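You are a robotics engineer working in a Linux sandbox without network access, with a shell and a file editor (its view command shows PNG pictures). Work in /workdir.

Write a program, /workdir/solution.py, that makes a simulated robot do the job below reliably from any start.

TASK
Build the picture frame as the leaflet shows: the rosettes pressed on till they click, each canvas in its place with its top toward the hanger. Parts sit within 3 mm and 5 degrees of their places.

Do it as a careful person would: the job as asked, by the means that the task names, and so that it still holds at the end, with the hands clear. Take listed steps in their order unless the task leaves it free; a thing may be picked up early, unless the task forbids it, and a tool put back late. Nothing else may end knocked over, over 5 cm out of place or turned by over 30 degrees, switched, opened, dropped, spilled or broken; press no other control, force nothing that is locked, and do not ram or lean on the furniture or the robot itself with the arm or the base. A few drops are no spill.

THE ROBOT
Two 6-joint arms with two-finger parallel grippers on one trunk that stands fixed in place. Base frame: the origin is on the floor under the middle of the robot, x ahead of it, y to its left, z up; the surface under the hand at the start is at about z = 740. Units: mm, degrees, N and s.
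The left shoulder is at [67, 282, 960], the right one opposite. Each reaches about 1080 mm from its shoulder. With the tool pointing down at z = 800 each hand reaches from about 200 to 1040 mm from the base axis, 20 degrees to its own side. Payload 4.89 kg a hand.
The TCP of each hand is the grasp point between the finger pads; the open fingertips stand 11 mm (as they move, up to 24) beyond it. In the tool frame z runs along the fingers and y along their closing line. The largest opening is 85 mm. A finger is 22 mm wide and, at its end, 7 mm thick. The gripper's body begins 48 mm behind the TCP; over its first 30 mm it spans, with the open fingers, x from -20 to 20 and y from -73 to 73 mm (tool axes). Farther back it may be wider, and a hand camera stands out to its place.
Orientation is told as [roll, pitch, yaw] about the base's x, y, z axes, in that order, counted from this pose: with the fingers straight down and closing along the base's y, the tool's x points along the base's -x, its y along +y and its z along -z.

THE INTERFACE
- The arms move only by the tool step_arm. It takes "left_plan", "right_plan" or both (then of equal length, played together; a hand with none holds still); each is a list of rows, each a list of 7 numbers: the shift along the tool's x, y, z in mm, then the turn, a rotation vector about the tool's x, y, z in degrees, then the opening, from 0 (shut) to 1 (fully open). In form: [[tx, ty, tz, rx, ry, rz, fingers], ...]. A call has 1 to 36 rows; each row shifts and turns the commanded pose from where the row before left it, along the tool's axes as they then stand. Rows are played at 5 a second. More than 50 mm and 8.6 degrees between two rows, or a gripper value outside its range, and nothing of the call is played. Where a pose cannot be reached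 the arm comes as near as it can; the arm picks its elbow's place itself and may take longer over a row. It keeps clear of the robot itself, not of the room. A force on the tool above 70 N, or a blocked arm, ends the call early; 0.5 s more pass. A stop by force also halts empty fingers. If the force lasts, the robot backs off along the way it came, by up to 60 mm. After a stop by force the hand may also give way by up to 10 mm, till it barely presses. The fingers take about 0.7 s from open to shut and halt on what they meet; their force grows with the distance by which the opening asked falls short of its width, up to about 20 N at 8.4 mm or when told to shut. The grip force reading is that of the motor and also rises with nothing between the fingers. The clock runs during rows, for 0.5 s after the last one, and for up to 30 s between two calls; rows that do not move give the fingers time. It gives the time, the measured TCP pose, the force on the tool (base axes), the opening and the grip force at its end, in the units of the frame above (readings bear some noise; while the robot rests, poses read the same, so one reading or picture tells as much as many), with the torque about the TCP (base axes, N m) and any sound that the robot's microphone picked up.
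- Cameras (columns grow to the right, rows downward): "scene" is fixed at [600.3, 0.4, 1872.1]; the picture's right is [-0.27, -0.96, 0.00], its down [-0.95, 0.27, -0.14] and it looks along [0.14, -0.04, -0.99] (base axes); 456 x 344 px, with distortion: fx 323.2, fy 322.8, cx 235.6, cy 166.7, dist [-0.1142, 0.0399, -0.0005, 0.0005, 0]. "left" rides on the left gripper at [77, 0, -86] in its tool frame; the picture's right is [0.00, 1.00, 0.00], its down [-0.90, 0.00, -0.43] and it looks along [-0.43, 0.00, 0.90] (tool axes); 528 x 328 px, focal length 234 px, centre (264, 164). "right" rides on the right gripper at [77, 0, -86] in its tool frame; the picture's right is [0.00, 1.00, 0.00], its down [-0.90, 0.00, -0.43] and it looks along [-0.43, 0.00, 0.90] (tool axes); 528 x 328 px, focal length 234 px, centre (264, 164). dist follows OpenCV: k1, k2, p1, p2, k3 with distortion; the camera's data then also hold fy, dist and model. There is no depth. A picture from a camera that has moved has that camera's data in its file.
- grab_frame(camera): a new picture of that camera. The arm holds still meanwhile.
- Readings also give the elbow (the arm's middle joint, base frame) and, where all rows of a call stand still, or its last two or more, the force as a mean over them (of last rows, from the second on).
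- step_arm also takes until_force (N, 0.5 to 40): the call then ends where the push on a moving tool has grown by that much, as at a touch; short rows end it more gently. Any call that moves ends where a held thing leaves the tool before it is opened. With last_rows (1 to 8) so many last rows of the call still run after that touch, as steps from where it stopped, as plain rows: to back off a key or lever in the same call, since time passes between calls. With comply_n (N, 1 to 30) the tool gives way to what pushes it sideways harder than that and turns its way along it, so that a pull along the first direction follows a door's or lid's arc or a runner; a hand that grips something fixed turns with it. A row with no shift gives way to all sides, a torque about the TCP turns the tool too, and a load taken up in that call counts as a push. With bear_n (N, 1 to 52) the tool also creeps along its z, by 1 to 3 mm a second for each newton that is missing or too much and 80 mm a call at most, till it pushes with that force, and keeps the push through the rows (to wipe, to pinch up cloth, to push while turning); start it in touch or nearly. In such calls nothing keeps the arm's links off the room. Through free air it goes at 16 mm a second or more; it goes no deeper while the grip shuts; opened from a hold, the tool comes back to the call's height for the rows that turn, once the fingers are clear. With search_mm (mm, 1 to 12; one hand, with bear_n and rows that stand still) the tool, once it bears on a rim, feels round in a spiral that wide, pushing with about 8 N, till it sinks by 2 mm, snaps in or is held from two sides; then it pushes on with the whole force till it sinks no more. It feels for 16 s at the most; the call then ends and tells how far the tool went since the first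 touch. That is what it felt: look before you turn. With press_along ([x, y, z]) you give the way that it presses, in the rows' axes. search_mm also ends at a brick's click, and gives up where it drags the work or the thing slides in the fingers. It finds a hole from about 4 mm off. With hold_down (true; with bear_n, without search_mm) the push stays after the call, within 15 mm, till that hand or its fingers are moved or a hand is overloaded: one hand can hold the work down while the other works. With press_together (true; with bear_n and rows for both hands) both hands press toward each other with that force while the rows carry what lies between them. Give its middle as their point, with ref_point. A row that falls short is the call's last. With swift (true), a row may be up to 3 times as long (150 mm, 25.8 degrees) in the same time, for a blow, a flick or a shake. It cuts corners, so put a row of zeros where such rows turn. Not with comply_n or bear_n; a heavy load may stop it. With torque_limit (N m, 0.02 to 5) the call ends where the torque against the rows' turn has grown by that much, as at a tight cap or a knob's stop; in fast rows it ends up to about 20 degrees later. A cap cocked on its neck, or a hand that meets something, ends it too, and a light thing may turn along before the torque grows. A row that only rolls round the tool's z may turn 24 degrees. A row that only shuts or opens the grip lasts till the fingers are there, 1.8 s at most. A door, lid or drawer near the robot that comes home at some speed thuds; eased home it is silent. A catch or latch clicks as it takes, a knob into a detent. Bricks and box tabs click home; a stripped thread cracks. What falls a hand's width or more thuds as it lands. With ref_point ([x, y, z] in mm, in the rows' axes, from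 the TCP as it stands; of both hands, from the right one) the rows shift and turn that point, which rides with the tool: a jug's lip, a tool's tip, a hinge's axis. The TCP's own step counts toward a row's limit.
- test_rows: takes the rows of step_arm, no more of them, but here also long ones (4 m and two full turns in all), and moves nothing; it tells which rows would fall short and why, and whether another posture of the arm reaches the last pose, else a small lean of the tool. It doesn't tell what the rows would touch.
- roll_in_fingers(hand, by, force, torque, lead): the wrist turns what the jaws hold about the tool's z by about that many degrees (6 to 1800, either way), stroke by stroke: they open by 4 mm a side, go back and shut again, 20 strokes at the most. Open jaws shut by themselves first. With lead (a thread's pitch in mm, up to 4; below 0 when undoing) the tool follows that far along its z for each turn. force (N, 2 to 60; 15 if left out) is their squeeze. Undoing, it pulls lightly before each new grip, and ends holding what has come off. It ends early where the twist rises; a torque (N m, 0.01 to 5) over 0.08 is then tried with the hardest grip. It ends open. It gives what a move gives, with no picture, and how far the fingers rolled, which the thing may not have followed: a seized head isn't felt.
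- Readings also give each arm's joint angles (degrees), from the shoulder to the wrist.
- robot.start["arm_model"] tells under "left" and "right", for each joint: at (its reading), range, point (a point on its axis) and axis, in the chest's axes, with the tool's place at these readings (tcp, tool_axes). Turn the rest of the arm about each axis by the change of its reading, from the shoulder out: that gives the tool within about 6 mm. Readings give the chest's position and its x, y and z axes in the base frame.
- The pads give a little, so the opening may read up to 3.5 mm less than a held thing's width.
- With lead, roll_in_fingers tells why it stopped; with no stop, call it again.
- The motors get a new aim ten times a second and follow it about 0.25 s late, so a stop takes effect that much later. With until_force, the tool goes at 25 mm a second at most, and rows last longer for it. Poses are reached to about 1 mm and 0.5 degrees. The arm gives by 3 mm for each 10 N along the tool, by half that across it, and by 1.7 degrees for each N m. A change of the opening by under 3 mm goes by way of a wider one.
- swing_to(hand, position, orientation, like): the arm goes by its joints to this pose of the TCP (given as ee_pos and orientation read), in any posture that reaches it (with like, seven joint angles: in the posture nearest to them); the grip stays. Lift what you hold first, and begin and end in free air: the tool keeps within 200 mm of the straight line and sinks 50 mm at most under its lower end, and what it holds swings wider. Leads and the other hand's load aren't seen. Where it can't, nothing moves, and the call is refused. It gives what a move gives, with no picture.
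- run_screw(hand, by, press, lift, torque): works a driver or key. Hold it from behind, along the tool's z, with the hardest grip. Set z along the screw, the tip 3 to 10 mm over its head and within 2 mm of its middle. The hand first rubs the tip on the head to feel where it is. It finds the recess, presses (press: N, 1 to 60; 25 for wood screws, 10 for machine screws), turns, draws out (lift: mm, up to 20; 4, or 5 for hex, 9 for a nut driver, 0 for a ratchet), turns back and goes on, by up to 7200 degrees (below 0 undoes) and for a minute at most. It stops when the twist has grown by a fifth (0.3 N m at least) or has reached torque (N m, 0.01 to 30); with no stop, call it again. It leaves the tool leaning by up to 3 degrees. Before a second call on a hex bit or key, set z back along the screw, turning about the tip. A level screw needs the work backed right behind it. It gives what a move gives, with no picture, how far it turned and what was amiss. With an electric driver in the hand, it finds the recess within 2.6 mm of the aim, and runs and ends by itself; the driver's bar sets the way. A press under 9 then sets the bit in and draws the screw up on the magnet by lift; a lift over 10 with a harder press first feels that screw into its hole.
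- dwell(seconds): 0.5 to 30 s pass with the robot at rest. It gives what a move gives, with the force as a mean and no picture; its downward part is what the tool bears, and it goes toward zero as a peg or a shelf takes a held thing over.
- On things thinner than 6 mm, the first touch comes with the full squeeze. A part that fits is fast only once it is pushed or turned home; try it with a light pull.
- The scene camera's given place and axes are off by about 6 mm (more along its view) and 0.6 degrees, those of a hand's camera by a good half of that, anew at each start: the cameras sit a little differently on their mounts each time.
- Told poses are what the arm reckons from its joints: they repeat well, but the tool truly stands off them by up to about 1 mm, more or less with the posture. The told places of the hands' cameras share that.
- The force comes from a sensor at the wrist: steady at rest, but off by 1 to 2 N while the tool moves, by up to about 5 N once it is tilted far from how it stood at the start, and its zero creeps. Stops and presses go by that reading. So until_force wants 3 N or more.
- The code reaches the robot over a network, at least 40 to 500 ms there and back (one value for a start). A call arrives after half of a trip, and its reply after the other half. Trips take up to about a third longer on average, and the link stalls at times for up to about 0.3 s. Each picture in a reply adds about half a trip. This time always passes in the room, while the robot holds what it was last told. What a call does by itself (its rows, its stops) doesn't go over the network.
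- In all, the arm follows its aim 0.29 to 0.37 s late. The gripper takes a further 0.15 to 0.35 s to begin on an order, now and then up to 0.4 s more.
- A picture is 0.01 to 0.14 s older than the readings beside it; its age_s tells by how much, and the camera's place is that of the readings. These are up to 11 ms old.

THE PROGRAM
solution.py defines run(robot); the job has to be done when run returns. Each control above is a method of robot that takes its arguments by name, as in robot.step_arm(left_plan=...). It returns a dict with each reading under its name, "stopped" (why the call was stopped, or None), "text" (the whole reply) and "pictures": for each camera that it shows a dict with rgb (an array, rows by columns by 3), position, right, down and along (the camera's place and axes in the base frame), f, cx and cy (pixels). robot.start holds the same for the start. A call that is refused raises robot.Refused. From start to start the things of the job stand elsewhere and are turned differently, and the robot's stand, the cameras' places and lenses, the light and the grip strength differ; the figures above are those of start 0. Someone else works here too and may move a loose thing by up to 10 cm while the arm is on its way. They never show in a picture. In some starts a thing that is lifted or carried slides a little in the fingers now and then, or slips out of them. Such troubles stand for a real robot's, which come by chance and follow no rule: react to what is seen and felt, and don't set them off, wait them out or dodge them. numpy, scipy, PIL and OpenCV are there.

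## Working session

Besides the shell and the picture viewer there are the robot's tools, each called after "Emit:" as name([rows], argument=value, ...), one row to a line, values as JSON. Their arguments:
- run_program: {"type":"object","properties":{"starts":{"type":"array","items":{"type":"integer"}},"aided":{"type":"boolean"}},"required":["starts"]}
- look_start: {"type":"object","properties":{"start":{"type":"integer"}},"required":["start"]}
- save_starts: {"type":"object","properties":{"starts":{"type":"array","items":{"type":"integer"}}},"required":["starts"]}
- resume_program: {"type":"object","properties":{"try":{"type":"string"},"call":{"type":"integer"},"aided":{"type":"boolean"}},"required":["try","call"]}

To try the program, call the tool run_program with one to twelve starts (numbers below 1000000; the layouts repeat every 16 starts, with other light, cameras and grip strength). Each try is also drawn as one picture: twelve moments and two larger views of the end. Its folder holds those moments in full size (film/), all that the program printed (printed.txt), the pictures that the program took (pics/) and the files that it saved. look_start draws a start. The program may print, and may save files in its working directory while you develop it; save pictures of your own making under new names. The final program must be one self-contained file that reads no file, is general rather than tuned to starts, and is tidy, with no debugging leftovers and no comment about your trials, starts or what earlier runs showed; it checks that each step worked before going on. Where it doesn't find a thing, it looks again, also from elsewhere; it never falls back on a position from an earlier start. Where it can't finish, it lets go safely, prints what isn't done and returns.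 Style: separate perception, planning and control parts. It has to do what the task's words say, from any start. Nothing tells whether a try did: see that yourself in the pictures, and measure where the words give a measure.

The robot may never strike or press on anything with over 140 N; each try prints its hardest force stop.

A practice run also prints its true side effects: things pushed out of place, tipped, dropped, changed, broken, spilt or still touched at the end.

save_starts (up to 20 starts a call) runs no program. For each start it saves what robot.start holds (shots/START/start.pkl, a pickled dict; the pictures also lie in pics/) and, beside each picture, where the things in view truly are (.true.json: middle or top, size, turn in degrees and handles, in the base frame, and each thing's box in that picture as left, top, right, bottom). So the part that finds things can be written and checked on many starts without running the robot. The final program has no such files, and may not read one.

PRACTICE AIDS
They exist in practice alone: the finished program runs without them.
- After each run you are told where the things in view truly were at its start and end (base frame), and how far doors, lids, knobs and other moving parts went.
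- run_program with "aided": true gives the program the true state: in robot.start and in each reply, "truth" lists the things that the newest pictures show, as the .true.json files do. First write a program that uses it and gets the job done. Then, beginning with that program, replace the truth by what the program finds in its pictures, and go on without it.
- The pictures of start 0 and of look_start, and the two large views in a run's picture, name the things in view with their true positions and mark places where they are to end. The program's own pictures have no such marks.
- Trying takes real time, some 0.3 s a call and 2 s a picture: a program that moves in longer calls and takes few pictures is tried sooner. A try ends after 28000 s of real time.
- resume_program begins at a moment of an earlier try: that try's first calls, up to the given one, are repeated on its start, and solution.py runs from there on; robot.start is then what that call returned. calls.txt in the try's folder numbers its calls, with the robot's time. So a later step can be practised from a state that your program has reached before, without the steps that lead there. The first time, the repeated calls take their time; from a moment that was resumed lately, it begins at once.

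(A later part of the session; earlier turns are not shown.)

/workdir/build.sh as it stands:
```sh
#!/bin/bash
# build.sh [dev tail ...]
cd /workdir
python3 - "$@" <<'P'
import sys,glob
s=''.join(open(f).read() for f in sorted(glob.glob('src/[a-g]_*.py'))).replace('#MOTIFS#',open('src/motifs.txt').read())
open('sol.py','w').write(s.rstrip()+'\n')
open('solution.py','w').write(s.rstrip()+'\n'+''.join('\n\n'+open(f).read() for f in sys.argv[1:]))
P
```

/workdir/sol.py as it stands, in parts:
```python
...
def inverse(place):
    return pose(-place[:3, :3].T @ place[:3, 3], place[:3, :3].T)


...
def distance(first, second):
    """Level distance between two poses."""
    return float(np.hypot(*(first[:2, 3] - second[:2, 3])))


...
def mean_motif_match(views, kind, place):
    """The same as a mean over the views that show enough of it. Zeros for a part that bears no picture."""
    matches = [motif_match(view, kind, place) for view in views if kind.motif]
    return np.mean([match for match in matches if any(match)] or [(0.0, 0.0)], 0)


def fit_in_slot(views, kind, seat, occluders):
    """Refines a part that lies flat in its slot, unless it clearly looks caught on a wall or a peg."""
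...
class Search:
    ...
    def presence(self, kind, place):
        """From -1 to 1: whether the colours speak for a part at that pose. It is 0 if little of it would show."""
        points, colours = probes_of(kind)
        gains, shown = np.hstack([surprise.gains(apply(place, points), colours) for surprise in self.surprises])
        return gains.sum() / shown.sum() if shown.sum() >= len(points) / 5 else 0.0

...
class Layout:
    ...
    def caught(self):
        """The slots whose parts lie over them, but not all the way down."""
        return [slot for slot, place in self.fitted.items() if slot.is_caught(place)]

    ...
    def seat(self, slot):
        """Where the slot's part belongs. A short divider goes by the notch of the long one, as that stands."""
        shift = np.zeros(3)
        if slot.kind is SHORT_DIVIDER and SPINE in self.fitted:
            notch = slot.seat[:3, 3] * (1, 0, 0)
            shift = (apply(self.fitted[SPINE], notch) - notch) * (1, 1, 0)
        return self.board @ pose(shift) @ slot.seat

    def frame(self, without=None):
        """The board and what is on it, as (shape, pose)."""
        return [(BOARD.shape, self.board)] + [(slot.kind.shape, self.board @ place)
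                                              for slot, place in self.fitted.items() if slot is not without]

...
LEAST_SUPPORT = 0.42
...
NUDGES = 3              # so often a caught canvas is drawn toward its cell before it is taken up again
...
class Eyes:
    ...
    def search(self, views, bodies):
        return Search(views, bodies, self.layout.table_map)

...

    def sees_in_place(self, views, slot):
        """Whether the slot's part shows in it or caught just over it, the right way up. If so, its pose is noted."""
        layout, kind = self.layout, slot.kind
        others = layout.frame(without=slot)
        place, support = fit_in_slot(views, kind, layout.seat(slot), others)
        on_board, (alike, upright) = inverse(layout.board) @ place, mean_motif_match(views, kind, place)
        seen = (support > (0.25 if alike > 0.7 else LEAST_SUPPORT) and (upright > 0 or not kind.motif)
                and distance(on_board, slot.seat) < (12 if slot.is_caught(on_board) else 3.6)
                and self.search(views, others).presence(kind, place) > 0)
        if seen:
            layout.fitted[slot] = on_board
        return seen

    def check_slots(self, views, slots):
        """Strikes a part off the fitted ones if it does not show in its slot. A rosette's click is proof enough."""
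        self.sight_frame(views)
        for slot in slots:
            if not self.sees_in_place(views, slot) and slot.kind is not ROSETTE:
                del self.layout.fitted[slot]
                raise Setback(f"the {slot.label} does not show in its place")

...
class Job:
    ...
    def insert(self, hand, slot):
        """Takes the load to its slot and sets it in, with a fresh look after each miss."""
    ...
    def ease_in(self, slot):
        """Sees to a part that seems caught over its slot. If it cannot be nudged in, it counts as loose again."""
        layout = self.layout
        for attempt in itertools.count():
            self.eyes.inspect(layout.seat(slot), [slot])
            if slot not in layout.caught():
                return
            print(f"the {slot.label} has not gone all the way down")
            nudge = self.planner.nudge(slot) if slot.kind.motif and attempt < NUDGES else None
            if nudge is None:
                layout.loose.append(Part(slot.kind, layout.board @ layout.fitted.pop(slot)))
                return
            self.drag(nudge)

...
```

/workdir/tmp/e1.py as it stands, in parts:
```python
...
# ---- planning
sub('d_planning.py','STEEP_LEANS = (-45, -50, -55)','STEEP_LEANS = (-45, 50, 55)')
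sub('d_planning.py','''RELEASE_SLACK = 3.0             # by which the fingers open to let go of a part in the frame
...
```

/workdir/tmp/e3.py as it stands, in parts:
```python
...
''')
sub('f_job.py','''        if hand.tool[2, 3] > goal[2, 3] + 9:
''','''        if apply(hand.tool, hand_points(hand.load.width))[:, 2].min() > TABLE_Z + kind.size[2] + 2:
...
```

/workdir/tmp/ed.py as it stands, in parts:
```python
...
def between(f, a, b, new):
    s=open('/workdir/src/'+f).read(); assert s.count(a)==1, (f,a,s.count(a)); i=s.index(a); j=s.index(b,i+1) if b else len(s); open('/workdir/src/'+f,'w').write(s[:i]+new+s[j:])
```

```bash
cd /workdir && python3 - <<'E'
import sys; sys.path.insert(0,'tmp'); from ed import *
between('f_job.py','    def sees_in_place(','    def check_slots(','''    def sees_in_place(self, views, slot):
        """Whether the slot's part shows in it, the right way up. If so, its pose is noted.

        A canvas that has caught on a wall also counts, if its picture shows plainly.
        """
        layout, kind = self.layout, slot.kind
        others = layout.frame(without=slot)
        place, support = fit_in_slot(views, kind, layout.seat(slot), others)
        on_board, (alike, upright) = inverse(layout.board) @ place, mean_motif_match(views, kind, place)
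        is_caught = slot.is_caught(on_board)
        seen = support > 0.25 if alike > 0.7 else support > LEAST_SUPPORT and not is_caught
        seen = (seen and (upright > 0 or not kind.motif) and distance(on_board, slot.seat) < (12 if is_caught else 3.6)
                and self.search(views, others).presence(kind, place) > 0)
        if seen:
            layout.fitted[slot] = on_board
        return seen

''')
sub('f_job.py','''"""Sees to a part that seems caught over its slot. If it cannot be nudged in, it counts as loose again."""''','''"""Sees to a canvas that seems caught on a wall. If it cannot be nudged in, it counts as loose again."""''')
sub('f_job.py','''if slot.kind.motif and attempt < NUDGES else None''','''if attempt < NUDGES else None''')
sub('d_planning.py','''"""The slots whose parts lie over them, but not all the way down."""''','''"""The slots whose canvases lie over them, but not all the way down."""''')
E
./build.sh src/dev.py src/exp4.py && python3 -c "import solution" && awk 'length>120' sol.py | head
```

```text
(no output)
```

Emit:
run_program(starts=[224,48,57], aided=true)

```text
start 224: the program ran to its end; ended at 2521 s after 1002 calls; force stops 0; side effects: none; picture: runs/030_start224/film.png
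truly, at the start (base frame, mm): backing board middle [906.0, -50.0, 754.0], turned -90.0 degrees; long frame rail middle [715.0, -80.0, 747.0], turned -85.0 degrees; short frame rail middle [936.0, -232.0, 747.0], turned 2.0 degrees; long frame rail middle [782.0, -15.0, 747.0], turned -89.0 degrees; short frame rail middle [917.0, -325.0, 747.0], turned -41.0 degrees; long divider middle [1041.0, 38.0, 746.0], turned -86.0 degrees; short divider middle [751.0, -367.0, 746.0], turned -122.0 degrees; short divider middle [716.0, -512.0, 746.0], turned 74.0 degrees; small hill canvas middle [751.0, 300.0, 749.0], turned -105.0 degrees; small palm canvas middle [982.0, 162.0, 749.0], turned 88.0 degrees; small sunflower canvas middle [1008.0, 365.0, 749.0], turned -40.0 degrees; small harbour canvas middle [726.0, 188.0, 749.0], turned 136.0 degrees; small cat canvas middle [867.0, 262.0, 749.0], turned 4.0 degrees; small poppy canvas middle [891.0, 166.0, 749.0], turned 132.0 degrees; corner rosette middle [787.0, -267.0, 747.0], turned -52.0 degrees; corner rosette middle [975.0, -495.0, 747.0], turned 52.0 degrees
truly, at the end (base frame, mm): backing board middle [905.0, -50.0, 754.0], turned -90.0 degrees; long frame rail middle [826.0, -50.0, 755.0], turned 90.0 degrees; short frame rail middle [894.0, -178.0, 755.0], turned 0.0 degrees; long frame rail middle [962.0, -50.0, 755.0], turned -90.0 degrees; short frame rail middle [894.0, 77.0, 755.0], turned 0.0 degrees; long divider middle [893.0, -51.0, 754.0], turned -90.0 degrees; short divider middle [894.0, -11.0, 754.0], turned -180.0 degrees; short divider middle [894.0, -91.0, 754.0], turned 0.0 degrees; small hill canvas middle [925.0, 30.0, 760.0], turned -90.0 degrees; small palm canvas middle [924.0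, -51.0, 760.0], turned -90.0 degrees; small sunflower canvas middle [924.0, -130.0, 760.0], turned -90.0 degrees; small harbour canvas middle [864.0, 29.0, 760.0], turned -90.0 degrees; small cat canvas middle [864.0, -51.0, 760.0], turned -90.0 degrees; small poppy canvas middle [863.0, -131.0, 760.0], turned -90.0 degrees; corner rosette middle [827.0, 77.0, 769.0], turned -136.0 degrees; corner rosette middle [962.0, -178.0, 769.0], turned 134.0 degrees
inject left rail [ 0.1 -3. ]
the left rail does not show in its place
inject right short divider [3.2 0. ]
inject harbour canvas [-4.9  0. ]
the harbour canvas has not gone all the way down
the harbour canvas has not gone all the way down
the harbour canvas has not gone all the way down
the harbour canvas has not gone all the way down
the cat canvas is not where it was
inject cat canvas [7.1 0.2]
the cat canvas has not gone all the way down
the cat canvas has not gone all the way down
the cat canvas has not gone all the way down
the cat canvas has not gone all the way down
inject hill canvas [-0.   3.1]
the hill canvas has not gone all the way down
the hill canvas has not gone all the way down
the hill canvas has not gone all the way down
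the hill canvas has not gone all the way down
inject poppy canvas [ 4.6 -0.3]
the poppy canvas has not gone all the way down
the poppy canvas has not gone all the way down
the poppy canvas has not gone all the way down
the poppy canvas has not gone all the way down
inject sunflower canvas [ 5.3 -5. ]
the sunflower canvas has not gone all the way down
the sunflower canvas has not gone all the way down
inject palm canvas [0.2 5.3]
the palm canvas has not gone all the way down
the palm canvas has not gone all the way down
the fingers found nothing to drag
the palm canvas has not gone all the way down
the fingers found nothing to drag
the palm canvas has not gone all the way down
the fingers found nothing to drag
the palm canvas has not gone all the way down
the fingers found nothing to drag
the palm canvas has not gone all the way down
the fingers found nothing to drag
the palm canvas has not gone all the way down
the palm canvas has not gone all the way down
the palm canvas has not gone all the way down
the palm canvas has not gone all the way down
the frame is built
calls 1002 views 344 real 3722s (steps 2974 pics 377 cpu 365 mem 551)

start 48: the program ran to its end; ended at 2336 s after 956 calls; force stops 0; side effects: none; picture: runs/030_start48/film.png
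truly, at the start (base frame, mm): backing board middle [906.0, -50.0, 754.0], turned -90.0 degrees; long frame rail middle [715.0, -81.0, 747.0], turned -85.0 degrees; short frame rail middle [936.0, -232.0, 747.0], turned 2.0 degrees; long frame rail middle [782.0, -15.0, 747.0], turned -89.0 degrees; short frame rail middle [917.0, -326.0, 747.0], turned -41.0 degrees; long divider middle [1041.0, 38.0, 746.0], turned -86.0 degrees; short divider middle [751.0, -367.0, 746.0], turned -122.0 degrees; short divider middle [716.0, -512.0, 746.0], turned 74.0 degrees; small hill canvas middle [751.0, 299.0, 749.0], turned -105.0 degrees; small palm canvas middle [982.0, 162.0, 749.0], turned 88.0 degrees; small sunflower canvas middle [1008.0, 365.0, 749.0], turned -40.0 degrees; small harbour canvas middle [726.0, 188.0, 749.0], turned 136.0 degrees; small cat canvas middle [867.0, 262.0, 749.0], turned 4.0 degrees; small poppy canvas middle [891.0, 165.0, 749.0], turned 132.0 degrees; corner rosette middle [787.0, -267.0, 747.0], turned -52.0 degrees; corner rosette middle [975.0, -495.0, 747.0], turned 52.0 degrees
truly, at the end (base frame, mm): backing board middle [906.0, -51.0, 754.0], turned -90.0 degrees; long frame rail middle [827.0, -51.0, 755.0], turned 90.0 degrees; short frame rail middle [896.0, -179.0, 755.0], turned 0.0 degrees; long frame rail middle [963.0, -51.0, 755.0], turned -90.0 degrees; short frame rail middle [895.0, 77.0, 755.0], turned 0.0 degrees; long divider middle [895.0, -50.0, 754.0], turned -90.0 degrees; short divider middle [895.0, -10.0, 754.0], turned -180.0 degrees; short divider middle [895.0, -90.0, 754.0], turned 0.0 degrees; small hill canvas middle [924.0, 30.0, 760.0], turned -90.0 degrees; small palm canvas middle [925.0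, -51.0, 760.0], turned -89.0 degrees; small sunflower canvas middle [925.0, -131.0, 760.0], turned -90.0 degrees; small harbour canvas middle [864.0, 29.0, 760.0], turned -90.0 degrees; small cat canvas middle [864.0, -50.0, 760.0], turned -90.0 degrees; small poppy canvas middle [864.0, -131.0, 760.0], turned -90.0 degrees; corner rosette middle [827.0, 76.0, 769.0], turned -135.0 degrees; corner rosette middle [963.0, -178.0, 769.0], turned 134.0 degrees
inject bottom rail [-0.  3.]
the bottom rail does not show in its place
inject right short divider [-3.8  0. ]
the right short divider does not show in its place
the left arm was stopped: stopped in row 15 (left hand): the held thing left the tool; the commanded pose is now the measured one
inject cat canvas [-6.   0.1]
the cat canvas has not gone all the way down
the cat canvas has not gone all the way down
the cat canvas has not gone all the way down
the cat canvas has not gone all the way down
inject hill canvas [0.  2.9]
the hill canvas has not gone all the way down
the hill canvas has not gone all the way down
the hill canvas has not gone all the way down
the hill canvas has not gone all the way down
inject poppy canvas [-0.2 -7.1]
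the poppy canvas has not gone all the way down
the poppy canvas has not gone all the way down
the poppy canvas has not gone all the way down
the poppy canvas has not gone all the way down
inject sunflower canvas [-0.1 -5.6]
the sunflower canvas has not gone all the way down
the sunflower canvas has not gone all the way down
the sunflower canvas has not gone all the way down
the sunflower canvas has not gone all the way down
inject palm canvas [ 3.7 -5.2]
the palm canvas has not gone all the way down
the fingers found nothing to drag
the palm canvas has not gone all the way down
the fingers found nothing to drag
the palm canvas has not gone all the way down
the palm canvas has not gone all the way down
the fingers found nothing to drag
the palm canvas has not gone all the way down
the fingers found nothing to drag
the palm canvas has not gone all the way down
the palm canvas has not gone all the way down
the palm canvas has not gone all the way down
the palm canvas has not gone all the way down
the frame is built
calls 956 views 332 real 3375s (steps 2644 pics 379 cpu 348 mem 541)

start 57: the program ran to its end; ended at 2565 s after 1083 calls; force stops 0; side effects: none; picture: runs/030_start57/film.png
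truly, at the start (base frame, mm): backing board middle [853.0, 56.0, 754.0], turned -90.0 degrees; long frame rail middle [650.0, 17.0, 747.0], turned 78.0 degrees; short frame rail middle [753.0, -433.0, 747.0], turned 136.0 degrees; long frame rail middle [729.0, 43.0, 747.0], turned -88.0 degrees; short frame rail middle [939.0, -177.0, 747.0], turned 8.0 degrees; long divider middle [918.0, -115.0, 746.0], turned -177.0 degrees; short divider middle [837.0, -317.0, 746.0], turned 4.0 degrees; short divider middle [681.0, -297.0, 746.0], turned -1.0 degrees; small hill canvas middle [824.0, 299.0, 749.0], turned 41.0 degrees; small palm canvas middle [678.0, 239.0, 749.0], turned -100.0 degrees; small sunflower canvas middle [698.0, 377.0, 749.0], turned -55.0 degrees; small harbour canvas middle [973.0, 246.0, 749.0], turned -160.0 degrees; small cat canvas middle [993.0, 397.0, 749.0], turned -141.0 degrees; small poppy canvas middle [759.0, 494.0, 749.0], turned -123.0 degrees; corner rosette middle [819.0, -200.0, 747.0], turned -41.0 degrees; corner rosette middle [930.0, -315.0, 747.0], turned 167.0 degrees
truly, at the end (base frame, mm): backing board middle [853.0, 56.0, 754.0], turned -90.0 degrees; long frame rail middle [774.0, 56.0, 755.0], turned -90.0 degrees; short frame rail middle [841.0, 184.0, 755.0], turned 0.0 degrees; long frame rail middle [910.0, 57.0, 755.0], turned 90.0 degrees; short frame rail middle [843.0, -71.0, 755.0], turned 0.0 degrees; long divider middle [842.0, 55.0, 754.0], turned 91.0 degrees; short divider middle [842.0, 16.0, 755.0], turned -180.0 degrees; short divider middle [841.0, 95.0, 755.0], turned -179.0 degrees; small hill canvas middle [873.0, 138.0, 760.0], turned -90.0 degrees; small palm canvas middle [873.0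, 55.0, 760.0], turned -89.0 degrees; small sunflower canvas middle [872.0, -24.0, 760.0], turned -90.0 degrees; small harbour canvas middle [810.0, 137.0, 760.0], turned -90.0 degrees; small cat canvas middle [811.0, 55.0, 760.0], turned -90.0 degrees; small poppy canvas middle [813.0, -24.0, 760.0], turned -90.0 degrees; corner rosette middle [775.0, -71.0, 769.0], turned -136.0 degrees; corner rosette middle [910.0, -71.0, 769.0], turned 90.0 degrees
the long rail is not where it was
inject long divider [3.8 0. ]
the long divider does not show in its place
inject right short divider [3.1 0. ]
inject hill canvas [ 4.9 -5.2]
the hill canvas has not gone all the way down
the hill canvas has not gone all the way down
the hill canvas has not gone all the way down
the hill canvas has not gone all the way down
inject palm canvas [4.  0.1]
the palm canvas has not gone all the way down
the palm canvas has not gone all the way down
the palm canvas has not gone all the way down
the palm canvas has not gone all the way down
inject harbour canvas [-2.9  6.9]
the harbour canvas does not show in its place
inject poppy canvas [-0.5 -4.1]
the poppy canvas has not gone all the way down
the poppy canvas has not gone all the way down
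the poppy canvas has not gone all the way down
the fingers found nothing to drag
the poppy canvas has not gone all the way down
the fingers found nothing to drag
the poppy canvas has not gone all the way down
the fingers found nothing to drag
the poppy canvas has not gone all the way down
inject cat canvas [-5.  -0.1]
inject sunflower canvas [-0.4 -1.7]
the sunflower canvas has not gone all the way down
the sunflower canvas has not gone all the way down
no way to fetch the hill canvas
the cat canvas has not gone all the way down
the cat canvas has not gone all the way down
the cat canvas has not gone all the way down
the cat canvas has not gone all the way down
no way to fetch the cat canvas
the cat canvas has not gone all the way down
the cat canvas has not gone all the way down
the cat canvas has not gone all the way down
the cat canvas has not gone all the way down
no way to fetch the cat canvas
the cat canvas has not gone all the way down
the cat canvas has not gone all the way down
the cat canvas has not gone all the way down
the cat canvas has not gone all the way down
no way to fetch the cat canvas
the cat canvas has not gone all the way down
the frame is built
calls 1083 views 390 real 3699s (steps 2920 pics 361 cpu 413 mem 606)
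```

```bash
cd /workdir && grep -n "INJECT harbour" runs/030_start224/log.txt; awk '/INJECT harbour/{f=1} f{print; n++} n>140{exit}' runs/030_start224/log.txt | grep -v "motif\|  look\|try \|presence" | cut -c1-260 | head -60
```

```text
581:[295] INJECT harbour canvas [-4.91  0.03]
[295] INJECT harbour canvas [-4.91  0.03]
[296]    step left 1  t 644.3 [864.6, 33.1, 793.7] [-0.2, -0.2, -89.8] F [-0.5, 0.4, 1.3] M [-0.04, -0.07, 0.0] gap 53.2 left joints allow a turn about the tool's z of: [100.0, -240.0]
[297]    step left 3  t 645.8 [864.5, 33.1, 823.2] [-0.2, -0.2, -89.8] F [-0.9, -0.5, 0.3] M [0.08, -0.13, -0.04] gap 53.2 left joints allow a turn about the tool's z of: [100.0, -240.0]
[298]    board board [93] sup 0.84 moved [ 0.05  0.07 -0.28 -0.02 -0.01  0.01] at [893.83 -50.98 740.27] -89.9
[298]    fitted harbour canvas [93] sup 0.50 moved [ 2.58 -2.85 -0.    0.    0.   -0.06] at [861.04  26.1  750.62] -90.0
[298] SEES harbour canvas 1 True [-3.95  0.03  4.85 -0.06  9.12 -0.63] TRUE [('short div', [897.0, -91.0, 762.0], 7), ('small har', [864.0, 32.0, 766.0], 9)]
[299]    step left 2  t 648.0 [866.5, 42.3, 844.1] [0.0, 0.0, -100.0] F [-0.5, -0.3, 0.2] M [0.05, -0.06, -0.01] gap 85.3 left joints allow a turn about the tool's z of: [90.0, -250.0]
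[301]    step left 15  t 652.1 [849.9, 28.8, 843.8] [0.2, 0.0, -0.2] F [-0.4, 0.1, 1.0] M [0.0, -0.04, -0.01] gap 85.3 left joints allow a turn about the tool's z of: [190.0, -150.0]
[303]    step left 15  t 656.2 [866.7, 15.3, 844.2] [0.0, 0.1, 100.3] F [-0.4, 0.3, 0.6] M [-0.04, -0.05, 0.02] gap 85.3 left joints allow a turn about the tool's z of: [290.0, -50.0]
[304]    board board [94, 95, 96] sup 0.84 moved [-0.08  0.2   0.2   0.04 -0.02 -0.02] at [894.03 -50.89 740.47] -89.9
[304]    fitted harbour canvas [94, 95, 96] sup 0.50 moved [-2.7   0.23  0.01 -0.   -0.    0.07] at [864.32  31.47 750.78] -89.9
[304] SEES harbour canvas 3 True [-4.97 -0.31  6.02 -0.82  9.42 -0.28] TRUE [('short div', [897.0, -91.0, 762.0], 7), ('small har', [864.0, 32.0, 766.0], 9)]
[304] CARRY DRAG frame [864.06  30.57 800.02] left [ 0.49 -6.93  0.  ]
[305]    step left 28  t 665.0 [864.8, 30.8, 844.1] [-0.3, 0.1, -90.4] F [-0.3, -0.2, 0.9] M [0.05, -0.03, 0.0] gap 0.0 left joints allow a turn about the tool's z of: [100.0, -240.0]
[306]    board board [97] sup 0.80 moved [ 0.05 -0.1  -0.06  0.    0.03 -0.01] at [893.93 -50.95 740.41] -90.0
[307]    step left 8 {'until_force': 6} t 667.9 [863.6, 30.7, 807.5] [0.1, -0.3, -90.3] F [-0.7, 0.1, 1.1] M [-0.01, -0.1, 0.01] gap 0.0 left joints allow a turn about the tool's z of: [100.0, -240.0]
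[308]    step left 10 {'until_force': 4.0} t 670.8 [863.3, 31.1, 800.0] [0.1, -0.2, -90.3] F [0.0, -0.1, 2.0] M [0.01, -0.03, 0.0] gap 0.0 left joints allow a turn about the tool's z of: [100.0, -240.0] | stopped in row 10 (left hand): the force on the tool ch
[309]    step left 7 {'bear_n': 3.5} t 673.1 [863.7, 24.2, 799.0] [0.1, -0.2, -90.3] F [-0.6, 1.2, 3.1] M [-0.02, -0.05, 0.01] gap 0.0 left joints allow a turn about the tool's z of: [100.0, -240.0]
[310]    step left 1  t 674.2 [863.6, 24.2, 799.0] [0.1, -0.3, -90.3] F [-0.4, 0.1, 1.0] M [-0.03, -0.04, 0.01] gap 0.0 left joints allow a turn about the tool's z of: [100.0, -240.0]
[311]    step left 3  t 675.6 [863.5, 23.4, 829.5] [0.1, -0.3, -90.3] F [-0.6, 0.0, 0.4] M [0.0, -0.08, -0.02] gap 0.0 left joints allow a turn about the tool's z of: [100.0, -240.0]
[312]    step left 13  t 679.1 [804.8, -41.3, 959.1] [-2.2, -4.6, 0.1] F [-0.6, 0.0, 0.8] M [0.03, -0.08, -0.01] gap 85.3 left joints allow a turn about the tool's z of: [190.0, -150.0]
[314]    step left 20  t 684.3 [818.6, -89.5, 960.9] [-14.8, 2.5, 69.3] F [-0.7, -0.4, 1.6] M [0.1, -0.04, 0.03] gap 85.3 left joints allow a turn about the tool's z of: [270.0, -80.0]
[315]    board board [98, 99] sup 0.73 moved [-0.25  0.46  0.13  0.06 -0.05 -0.11] at [894.39 -50.7  740.54] -90.1
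[315]    board board [98, 99] sup 0.72 moved [ 1.76 -1.57  0.56  0.04 -0.03  0.74] at [894.34 -50.69 740.56] -90.0
[316]    step left 25  t 695.1 [867.1, 42.3, 843.0] [0.1, 0.0, -99.8] F [-0.7, 0.3, 1.0] M [-0.05, -0.1, 0.01] gap 85.3 left joints allow a turn about the tool's z of: [90.0, -250.0]
[318]    step left 15  t 699.3 [850.5, 28.2, 844.7] [-0.1, 0.0, 0.0] F [-0.6, -0.3, 0.9] M [0.06, -0.06, -0.01] gap 85.3 left joints allow a turn about the tool's z of: [190.0, -150.0]
[320]    step left 15  t 703.5 [866.7, 15.9, 843.3] [0.0, 0.0, 100.0] F [-1.0, 0.7, 0.6] M [-0.09, -0.14, -0.02] gap 85.3 left joints allow a turn about the tool's z of: [290.0, -50.0]
[321]    board board [100, 101, 102] sup 0.84 moved [ 0.22 -0.33 -0.23 -0.03 -0.02  0.12] at [894.06 -50.91 740.31] -90.0
[321]    fitted harbour canvas [100, 101, 102] sup 0.59 moved [-1.99  0.37  0.01 -0.   -0.   -0.24] at [864.51  30.76 750.55] -90.2
[321] SEES harbour canvas 3 True [-4.29 -0.08  5.97 -0.61  9.35 -0.17] TRUE [('short div', [897.0, -91.0, 762.0], 7), ('small har', [864.0, 31.0, 766.0], 9)]
[321] CARRY DRAG frame [864.26  29.93 799.75] left [ 0.21 -6.23  0.  ]
[322]    step left 28  t 712.4 [864.0, 30.2, 846.1] [0.0, 0.1, -90.1] F [-0.7, 0.0, 0.6] M [-0.01, -0.09, 0.0] gap 0.0 left joints allow a turn about the tool's z of: [100.0, -240.0]
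[323]    board board [103] sup 0.78 moved [ 0.13 -0.57 -0.02 -0.02  0.07 -0.02] at [893.49 -51.05 740.28] -90.0
[324]    step left 8 {'until_force': 6} t 715.4 [863.9, 30.3, 807.9] [0.0, 0.1, -90.0] F [-0.8, 0.1, 1.1] M [0.0, -0.1, 0.01] gap 0.0 left joints allow a turn about the tool's z of: [100.0, -240.0]
[325]    step left 11 {'until_force': 4.0} t 718.4 [864.3, 30.1, 800.1] [0.1, 0.1, -90.0] F [-0.3, -0.2, 2.1] M [0.02, -0.05, 0.0] gap 0.0 left joints allow a turn about the tool's z of: [100.0, -240.0] | stopped in row 11 (left hand): the force on the tool ch
[326]    step left 7 {'bear_n': 3.5} t 720.6 [863.7, 24.6, 798.8] [0.1, 0.2, -90.0] F [-0.7, 1.3, 3.6] M [0.01, -0.06, -0.02] gap 0.0 left joints allow a turn about the tool's z of: [100.0, -240.0]
[327]    step left 1  t 721.7 [863.6, 24.5, 798.9] [0.0, 0.1, -90.0] F [-0.1, 0.0, 1.4] M [0.0, 0.0, -0.02] gap 0.0 left joints allow a turn about the tool's z of: [100.0, -240.0]
[328]    step left 3  t 723.1 [864.1, 24.5, 829.6] [0.1, 0.1, -90.0] F [-0.7, 0.0, 0.2] M [0.01, -0.1, -0.04] gap 0.0 left joints allow a turn about the tool's z of: [100.0, -240.0]
[329]    step left 13  t 726.6 [805.8, -41.0, 959.8] [-2.6, -4.3, 0.0] F [-0.6, 0.1, 1.6] M [0.0, -0.05, -0.02] gap 85.3 left joints allow a turn about the tool's z of: [190.0, -150.0]
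[331]    step left 11  t 729.9 [817.3, -89.9, 961.3] [-14.7, 2.4, 69.5] F [-0.7, -0.3, 1.4] M [0.08, -0.01, 0.01] gap 85.3 left joints allow a turn about the tool's z of: [270.0, -80.0]
[332]    board board [104, 105] sup 0.71 moved [-0.42  1.01  0.14  0.03 -0.06 -0.1 ] at [894.5  -50.63 740.42] -90.1
[332]    board board [104, 105] sup 0.71 moved [ 1.62 -3.03  0.44  0.02 -0.04  0.74] at [894.44 -50.63 740.44] -90.0
[333]    step left 25  t 740.3 [866.5, 42.5, 843.5] [-0.1, -0.1, -99.7] F [-1.0, -0.4, 1.5] M [0.06, -0.15, 0.0] gap 85.3 left joints allow a turn about the tool's z of: [90.0, -250.0]
[335]    step left 15  t 744.5 [851.1, 29.2, 842.9] [0.0, -0.1, 0.0] F [-0.3, 0.3, 0.9] M [-0.03, -0.02, 0.0] gap 85.3 left joints allow a turn about the tool's z of: [190.0, -150.0]
[337]    step left 15  t 748.6 [867.3, 15.4, 844.8] [0.1, -0.1, 99.9] F [-0.7, 0.1, 1.3] M [-0.02, -0.07, 0.0] gap 85.3 left joints allow a turn about the tool's z of: [290.0, -50.0]
[338]    board board [106, 107, 108] sup 0.84 moved [ 0.46 -0.38 -0.    0.01  0.01  0.11] at [894.12 -51.08 740.42] -90.0
[338]    fitted harbour canvas [106, 107, 108] sup 0.63 moved [-1.25  0.49  0.02 -0.   -0.   -0.43] at [864.7   29.86 750.68] -90.4
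```

```bash
cd /workdir && for s in 224 48 57; do echo == $s; grep "SEES.*canvas\|INJECT\|CARRY DRAG\|SETBACK" runs/030_start$s/log.txt | awk '/INJECT.*canvas/{f=1} f' | cut -c1-200 | sed 's/ \+/ /g; s/small //g; s/canvas //' | head -48; done
```

```text
== 224
[295] INJECT harbour [-4.91 0.03]
[298] SEES harbour 1 True [-3.95 0.03 4.85 -0.06 9.12 -0.63] TRUE [('short div', [897.0, -91.0, 762.0], 7), ('har', [864.0, 32.0, 766.0], 9)]
[304] SEES harbour 3 True [-4.97 -0.31 6.02 -0.82 9.42 -0.28] TRUE [('short div', [897.0, -91.0, 762.0], 7), ('har', [864.0, 32.0, 766.0], 9)]
[304] CARRY DRAG frame [864.06 30.57 800.02] left [ 0.49 -6.93 0. ]
[321] SEES harbour 3 True [-4.29 -0.08 5.97 -0.61 9.35 -0.17] TRUE [('short div', [897.0, -91.0, 762.0], 7), ('har', [864.0, 31.0, 766.0], 9)]
[321] CARRY DRAG frame [864.26 29.93 799.75] left [ 0.21 -6.23 0. ]
[338] SEES harbour 3 True [-3.46 0.02 5.89 -0.57 9.27 -0.12] TRUE [('short div', [897.0, -91.0, 762.0], 7), ('har', [864.0, 31.0, 766.0], 9)]
[338] CARRY DRAG frame [864.41 28.95 799.8 ] left [ 0.1 -5.39 0. ]
[355] SEES harbour 3 True [-2.98 0.11 5.92 -0.65 9.24 -0.28] TRUE [('short div', [897.0, -91.0, 762.0], 7), ('har', [865.0, 30.0, 766.0], 9)]
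[376] SEES harbour 1 True [ 0.31 0.11 0.01 0. 0. -0.77] TRUE [('short div', [897.0, -91.0, 762.0], 7)]
[378] SETBACK the cat is not where it was
[396] INJECT cat [7.14 0.24]
[399] SEES cat 1 True [ 7.15 1.69 10.16 10.89 -8.37 0.45] TRUE [('short div', [897.0, -92.0, 762.0], 8), ('cat', [864.0, -58.0, 768.0], 12)]
[407] SEES cat 3 True [ 8.07 2.92 9.21 10.67 -9.19 1.48] TRUE [('short div', [897.0, -92.0, 762.0], 8), ('cat', [864.0, -58.0, 768.0], 12)]
[407] CARRY DRAG frame [862.92 -56.06 802.6 ] right [-5.22 9.91 0. ]
[424] SEES cat 3 True [ 6.08 -0.17 6.52 0.77 -8.75 -0.56] TRUE [('short div', [897.0, -91.0, 762.0], 10), ('cat', [863.0, -56.0, 768.0], 11)]
[424] CARRY DRAG frame [863.19 -54.12 800.4 ] right [-0.04 7.9 0. ]
[441] SEES cat 3 True [ 3.11 -0.01 5.77 -0.14 -9.12 -1.19] TRUE [('short div', [897.0, -91.0, 762.0], 12), ('cat', [863.0, -53.0, 768.0], 13)]
[441] CARRY DRAG frame [863.6 -50.85 799.57] right [0.02 5. 0. ]
[458] SEES cat 3 True [ 1.89 -0.3 5.47 0. -9.63 -0.8 ] TRUE [('short div', [897.0, -91.0, 762.0], 12), ('cat', [863.0, -52.0, 768.0], 13)]
[479] SEES cat 1 True [-0.63 1.42 -0.01 0. 0. 0.45] TRUE [('short div', [894.0, -12.0, 755.0], 3), ('short div', [897.0, -92.0, 762.0], 7)]
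[490] INJECT hill [-0.03 3.1 ]
[493] SEES hill 1 True [-1.79 4.18 11.26 0.05 -0.03 0.53] TRUE [('short div', [894.0, -12.0, 755.0], 3), ('short div', [897.0, -92.0, 762.0], 7)]
[499] SEES hill 3 True [-1.96 4.99 11.01 -0.9 0.19 0.36] TRUE [('short div', [894.0, -12.0, 755.0], 3), ('short div', [897.0, -92.0, 762.0], 7)]
[499] CARRY DRAG frame [930.28 27.01 807.49] left [-4.8 -2.01 0. ]
[516] SEES hill 3 True [-1.91 3.77 11.24 12.28 8.86 -0.26] TRUE [('short div', [894.0, -12.0, 755.0], 2), ('short div', [897.0, -92.0, 762.0], 7), ('hil', [925.0, 30.0, 771.0], 16)]
[516] CARRY DRAG frame [924.76 24.32 807.23] left [-6.31 -3.75 0. ]
[533] SEES hill 3 True [-1.94 3.88 11.13 12.46 8.94 -0.3 ] TRUE [('short div', [894.0, -12.0, 755.0], 2), ('short div', [897.0, -92.0, 762.0], 7), ('hil', [925.0, 30.0, 771.0], 16)]
[533] CARRY DRAG frame [924.83 24.36 807.18] left [-6.46 -3.79 0. ]
[550] SEES hill 3 True [-1.88 3.87 11.01 12.51 8.88 -0.47] TRUE [('short div', [894.0, -12.0, 755.0], 2), ('short div', [897.0, -92.0, 762.0], 7), ('hil', [925.0, 30.0, 771.0], 16)]
[571] SEES hill 1 True [-0.46 0.93 0.02 0. -0. 0.12] TRUE [('short div', [895.0, -12.0, 755.0], 2), ('short div', [897.0, -91.0, 762.0], 7)]
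[597] INJECT poppy [ 4.61 -0.34]
[600] SEES poppy 1 True [ 7.14 -4.24 10.96 -11.77 -9.15 -1.89] TRUE [('short div', [895.0, -12.0, 755.0], 2), ('short div', [897.0, -91.0, 762.0], 7), ('pop', [864.0, -137.0, 766.0],
[606] SEES poppy 3 True [ 8.17 -1.17 6.54 -0.95 -9.87 0.01] TRUE [('short div', [895.0, -12.0, 755.0], 2), ('short div', [897.0, -91.0, 762.0], 7), ('pop', [864.0, -137.0, 766.0], 10)]
[606] CARRY DRAG frame [ 863.37 -135.22 800.5 ] right [ 1.31 10.23 0. ]
[623] SEES poppy 3 True [ 6.22 -1.05 5.91 -0.66 -9.43 0.46] TRUE [('short div', [897.0, -91.0, 762.0], 7), ('pop', [864.0, -135.0, 766.0], 10)]
[623] CARRY DRAG frame [ 863.26 -132.91 799.93] right [1.16 8.19 0. ]
[640] SEES poppy 3 True [ 4.5 -1.06 5.85 -0.7 -9.15 -0.04] TRUE [('short div', [897.0, -91.0, 762.0], 7), ('pop', [864.0, -133.0, 766.0], 9)]
[640] CARRY DRAG frame [ 863.35 -131.09 799.72] right [1.15 6.42 0. ]
[657] SEES poppy 3 True [ 3.07 -0.93 5.64 -0.57 -9.07 -0.12] TRUE [('short div', [897.0, -91.0, 762.0], 7), ('pop', [864.0, -132.0, 766.0], 9)]
[678] SEES poppy 1 True [ 1.38 -0.63 -0.01 0. 0. 0.27] TRUE [('short div', [896.0, -91.0, 762.0], 7)]
[704] INJECT sunflower [ 5.34 -4.98]
[707] SEES sunflower 1 True [-0.3 -2.22 9.35 10.7 8.83 -1.44] TRUE [('short div', [896.0, -91.0, 762.0], 7)]
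[713] SEES sunflower 3 True [ 7.74 -5.02 8.42 -0.2 -6.48 -2.56] TRUE [('short div', [896.0, -91.0, 762.0], 7)]
[713] CARRY DRAG frame [ 913.28 -135.32 802.42] right [5.08 9.1 0. ]
[730] SEES sunflower 3 True [ -0.19 -1.89 4.95 -12.26 -0.18 -1.68] TRUE [('short div', [896.0, -90.0, 762.0], 7), ('sun', [923.0, -130.0, 765.0], 12)]
[730] CARRY DRAG frame [ 925.59 -125.28 800.78] right [ 4.44 -0.19 0. ]
[747] SEES sunflower 3 True [-0.3 0.19 -0.01 -0. 0. -0.09] TRUE [('short div', [895.0, -91.0, 762.0], 7)]
== 48
[354] INJECT cat [-6.03 0.1 ]
[357] SEES cat 1 True [-7.08 -0.07 5.27 0.5 9.16 -0.17] TRUE [('cat', [866.0, -46.0, 765.0], 9)]
[364] SEES cat 3 True [-6.53 1.63 5.4 0.13 8.9 0.39] TRUE [('cat', [866.0, -46.0, 765.0], 9)]
[364] CARRY DRAG frame [866.39 -47.82 799.64] right [-1.65 -8.4 0. ]
[381] SEES cat 3 True [-5.19 1.65 5.11 0.36 8.92 0.61] TRUE [('short div', [896.0, -12.0, 755.0], 9), ('cat', [866.0, -48.0, 765.0], 9)]
[381] CARRY DRAG frame [866.33 -49.7 799.34] right [-1.71 -7.08 0. ]
[398] SEES cat 3 True [-5.37 1.68 5.49 0.46 8.89 0.87] TRUE [('short div', [896.0, -12.0, 755.0], 9), ('cat', [866.0, -48.0, 765.0], 9)]
[398] CARRY DRAG frame [866.25 -49.87 799.53] right [-1.75 -7.25 0. ]
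[415] SEES cat 3 True [-5.11 1.69 5.38 0.43 8.84 0.66] TRUE [('short div', [896.0, -12.0, 755.0], 9), ('cat', [865.0, -48.0, 765.0], 9)]
[436] SEES cat 1 True [-0.26 0.85 -0. 0. 0. 0.44] TRUE []
[447] INJECT hill [0.05 2.85]
[450] SEES hill 1 True [-0.01 2.67 5.07 12.4 0.14 -1.11] TRUE [('hil', [925.0, 28.0, 765.0], 13)]
[456] SEES hill 3 True [ 0.09 2.52 5.43 12.06 0.03 -1.55] TRUE [('hil', [925.0, 28.0, 765.0], 13)]
[456] CARRY DRAG frame [924.85 24.43 801.3 ] left [-5.03 0.11 0. ]
[473] SEES hill 3 True [ 0.1 2.55 5.34 12.13 0.12 -1.61] TRUE [('hil', [925.0, 28.0, 765.0], 13)]
[473] CARRY DRAG frame [924.74 24.79 801.32] left [-5.07 0.11 0. ]
[490] SEES hill 3 True [ 0.04 2.31 5.4 11.96 0.03 -1.5 ] TRUE [('hil', [925.0, 28.0, 765.0], 13)]
[490] CARRY DRAG frame [924.67 24.53 801.73] left [-4.79 0.06 0. ]
[507] SEES hill 3 True [ 0.13 2.54 5.01 12.27 0.08 -1.33] TRUE [('hil', [925.0, 28.0, 765.0], 13)]
[528] SEES hill 1 True [-0.39 -0.44 -0.01 0. 0. -0.49] TRUE []
[552] INJECT poppy [-0.16 -7.06]
[555] SEES poppy 1 True [ -0.15 -7.13 5.49 -12.01 0.27 1.1 ] TRUE [('pop', [860.0, -131.0, 766.0], 14)]
[561] SEES poppy 3 True [ -0.7 -7.5 6.19 -14.73 -0.02 -0.57] TRUE [('pop', [860.0, -131.0, 766.0], 14)]
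[561] CARRY DRAG frame [ 862.52 -130.77 799.93] right [10.53 -0.67 0. ]
[578] SEES poppy 3 True [ -0.71 -7.48 6.11 -14.65 -0.13 -0.58] TRUE [('pop', [860.0, -131.0, 766.0], 14)]
[578] CARRY DRAG frame [ 862.48 -130.91 799.76] right [10.49 -0.65 0. ]
[595] SEES poppy 3 True [ -0.56 -7.47 6.31 -14.74 -0.07 -0.38] TRUE [('pop', [860.0, -131.0, 766.0], 14)]
[595] CARRY DRAG frame [ 862.52 -130.76 800.09] right [10.5 -0.5 0. ]
[612] SEES poppy 3 True [ -0.62 -7.26 6.19 -14.38 -0.11 -0.28] TRUE [('pop', [860.0, -131.0, 766.0], 14)]
[633] SEES poppy 1 True [ 0.42 0.25 -0.01 -0. -0. 0.01] TRUE []
[659] INJECT sunflower [-0.09 -5.64]
[662] SEES sunflower 1 True [ -0.09 -6.06 4.55 -12.16 -0.29 -0.04] TRUE [('sun', [921.0, -132.0, 765.0], 13)]
[668] SEES sunflower 3 True [ 0.63 -5.97 5.06 -13.26 -0.1 0.37] TRUE [('sun', [921.0, -132.0, 765.0], 13)]
[668] CARRY DRAG frame [ 923.79 -127.28 800.9 ] right [8.71 0.71 0. ]
[685] SEES sunflower 3 True [ 0.68 -5.87 4.96 -13.13 0.38 -0.06] TRUE [('sun', [921.0, -132.0, 765.0], 13)]
[685] CARRY DRAG frame [ 923.9 -127.42 801.21] right [8.58 0.66 0. ]
[702] SEES sunflower 3 True [ 0.53 -5.75 5.06 -13.25 -0.05 0.16] TRUE [('sun', [921.0, -132.0, 765.0], 13)]
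[702] CARRY DRAG frame [ 923.8 -127.36 801.44] right [8.49 0.59 0. ]
[719] SEES sunflower 3 True [ 0.52 -5.89 4.99 -13.17 -0.1 -0.29] TRUE [('sun', [921.0, -132.0, 765.0], 13)]
[740] SEES sunflower 1 True [ 0.04 -1.34 -0. 0. -0. -0.49] TRUE []
[766] INJECT palm [ 3.73 -5.18]
[769] SEES palm 1 True [ 2.84 -4.23 9.37 -0.03 -0.13 0.1 ] TRUE []
[775] SEES hill 3 True [-0.58 -0.51 -0.01 -0. 0. 0.03] TRUE []
[775] SEES palm 3 True [ 3.66 -3.53 9.32 -0.44 -0.1 0.01] TRUE []
[775] SEES sunflower 3 True [ 0.75 -1.15 -0.01 -0. 0. -0.22] TRUE []
[775] SEES harbour 3 True [-0.83 -1.38 0.01 -0. -0. -0.45] TRUE []
[775] SEES cat 3 True [-0.75 0.82 -0. -0. -0. 0.14] TRUE []
[775] SEES poppy 3 True [ 0.76 -1.63 -0.02 -0. 0. 0.07] TRUE []
== 57
[310] INJECT hill [ 4.93 -5.19]
[313] SEES hill 1 True [ 4.66 -5.4 10.41 0.04 0.5 -0.26] TRUE [('short div', [843.0, 16.0, 762.0], 7)]
[319] SEES hill 3 True [ 4.78 -4.82 9.9 -0.23 0.21 -0.77] TRUE [('short div', [843.0, 16.0, 762.0], 7)]
[319] CARRY DRAG frame [866.1 131.21 803.84] left [4.83 4.77 0. ]
[336] SEES hill 3 True [ 1.06 -0.78 9.76 -0.23 -0.04 -0.02] TRUE [('short div', [844.0, 18.0, 762.0], 7), ('short div', [842.0, 97.0, 755.0], 5)]
[336] CARRY DRAG frame [870.28 135.64 803.29] left [0.82 1.08 0. ]
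[353] SEES hill 3 True [ 0.36 -0.44 9.85 -0.4 0.1 0.31] TRUE [('short div', [845.0, 18.0, 762.0], 7), ('short div', [843.0, 97.0, 755.0], 8)]
[353] CARRY DRAG frame [870.79 136.21 803.9 ] left [0.52 0.35 0. ]
[370] SEES hill 3 True [ 0.23 -0.35 9.79 -0.37 0.15 0.38] TRUE [('short div', [845.0, 18.0, 762.0], 7), ('short div', [843.0, 97.0, 755.0], 8)]
[386] INJECT palm [4.03 0.1 ]
[389] SEES palm 1 True [ 2.2 -2.42 11.1 -10.86 -10.39 -3.27] TRUE [('short div', [845.0, 17.0, 762.0], 7), ('short div', [843.0, 97.0, 755.0], 7), ('pal', [872.0, 57.0, 772.0], 21)]
[395] SEES palm 3 True [ 1.35 -2.62 10.08 -11.41 -9.47 -4.14] TRUE [('short div', [845.0, 17.0, 762.0], 7), ('short div', [843.0, 97.0, 755.0], 7), ('pal', [872.0, 57.0, 772.0], 21)]
[395] CARRY DRAG frame [873.02 57.95 803.58] left [5.03 3.26 0. ]
[412] SEES palm 3 True [ -1.1 -1.68 8.93 -11.6 -9.48 -2.28] TRUE [('short div', [846.0, 18.0, 767.0], 13), ('short div', [843.0, 97.0, 755.0], 7), ('pal', [873.0, 58.0, 772.0], 20)
[412] CARRY DRAG frame [874.02 60.37 802.54] left [4.11 0.85 0. ]
[429] SEES palm 3 True [ 1.04 1.14 5.58 -0.58 -9.41 1.41] TRUE [('short div', [847.0, 19.0, 765.0], 48), ('short div', [843.0, 97.0, 755.0], 6), ('pal', [873.0, 57.0, 770.0], 18)]
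[429] CARRY DRAG frame [873.15 58.59 799.44] left [-1.08 2.99 0. ]
[446] SEES palm 3 True [ -0.55 0.34 7.6 -1.25 -11.1 -1.67] TRUE [('short div', [845.0, 18.0, 765.0], 63), ('short div', [843.0, 97.0, 755.0], 11), ('pal', [872.0, 59.0, 768.0], 12
[467] SEES palm 1 True [-0.45 -0.17 -0.01 0. 0. -0.21] TRUE [('short div', [842.0, 15.0, 759.0], 40)]
[477] INJECT harbour [-2.87 6.91]
[480] SEES harbour 1 False [-0. -0. -0. 0. 0. 0.] TRUE [('short div', [842.0, 15.0, 759.0], 40)]
[480] SETBACK the harbour does not show in its place
[486] SEES harbour 3 False None TRUE [('short div', [842.0, 15.0, 759.0], 40)]
[507] SEES harbour 1 True [-0.51 -0.37 0. -0. 0. -0.16] TRUE [('short div', [842.0, 15.0, 759.0], 39)]
[517] INJECT poppy [-0.52 -4.08]
[520] SEES poppy 1 True [ -0.02 -3.82 5.34 -11.97 0.22 -3.25] TRUE [('pop', [811.0, -23.0, 766.0], 14)]
[527] SEES poppy 3 True [ -0.64 -3.8 6.19 -14.01 0.23 -3.49] TRUE [('pop', [811.0, -23.0, 766.0], 14)]
[527] CARRY DRAG frame [813.39 -23.35 800.76] left [ 6.69 -0.73 0. ]
[546] SEES poppy 3 True [ -0.7 -3.84 6.1 -14.19 0.23 -3.6 ] TRUE [('pop', [811.0, -23.0, 766.0], 14)]
[546] CARRY DRAG frame [813.37 -23.26 800.84] left [ 6.77 -0.8 0. ]
[565] SEES poppy 3 True [ -0.59 -3.84 6.22 -14.2 0.28 -3.41] TRUE [('pop', [811.0, -23.0, 766.0], 14)]
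[565] CARRY DRAG frame [813.41 -23.17 801.13] left [ 6.76 -0.68 0. ]
[570] SETBACK the fingers found nothing to drag
[580] SEES poppy 3 True [ -0.6 -3.92 6.07 -13.43 -0.24 -3.38] TRUE [('pop', [811.0, -23.0, 766.0], 13)]
[580] CARRY DRAG frame [813.13 -23.14 801.13] left [ 6.71 -0.59 0. ]
[585] SETBACK the fingers found nothing to drag
[595] SEES poppy 3 True [ -0.57 -3.87 6.27 -13.24 -0.32 -3.31] TRUE [('pop', [811.0, -23.0, 766.0], 13)]
[595] CARRY DRAG frame [817.48 -20.6 801.11] left [ 6.61 -0.54 0. ]
[600] SETBACK the fingers found nothing to drag
[610] SEES poppy 3 True [ -0.6 -3.94 6.12 -13.24 -0.65 -3.24] TRUE [('pop', [811.0, -23.0, 766.0], 13)]
[610] CARRY DRAG frame [815.7 -18.7 800.83] left [ 6.68 -0.5 0. ]
[629] SEES poppy 3 True [-0.55 0.88 0.01 -0. -0. 1.14] TRUE []
[640] INJECT cat [-5.01 -0.08]
[643] SEES cat 1 True [-2.67 -0.38 0. -0. -0. -1.17] TRUE []
[653] INJECT sunflower [-0.36 -1.74]
[656] SEES sunflower 1 True [ 1.08 -3.71 3.86 -12.51 -0.1 0.48] TRUE [('sun', [870.0, -22.0, 765.0], 12)]
[664] SEES sunflower 3 True [ -0.56 -3.56 5.06 -12.78 -0.14 0.23] TRUE [('sun', [870.0, -22.0, 765.0], 12)]
[664] CARRY DRAG frame [872.78 -27.53 800.04] right [ 6.21 -0.48 0. ]
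```

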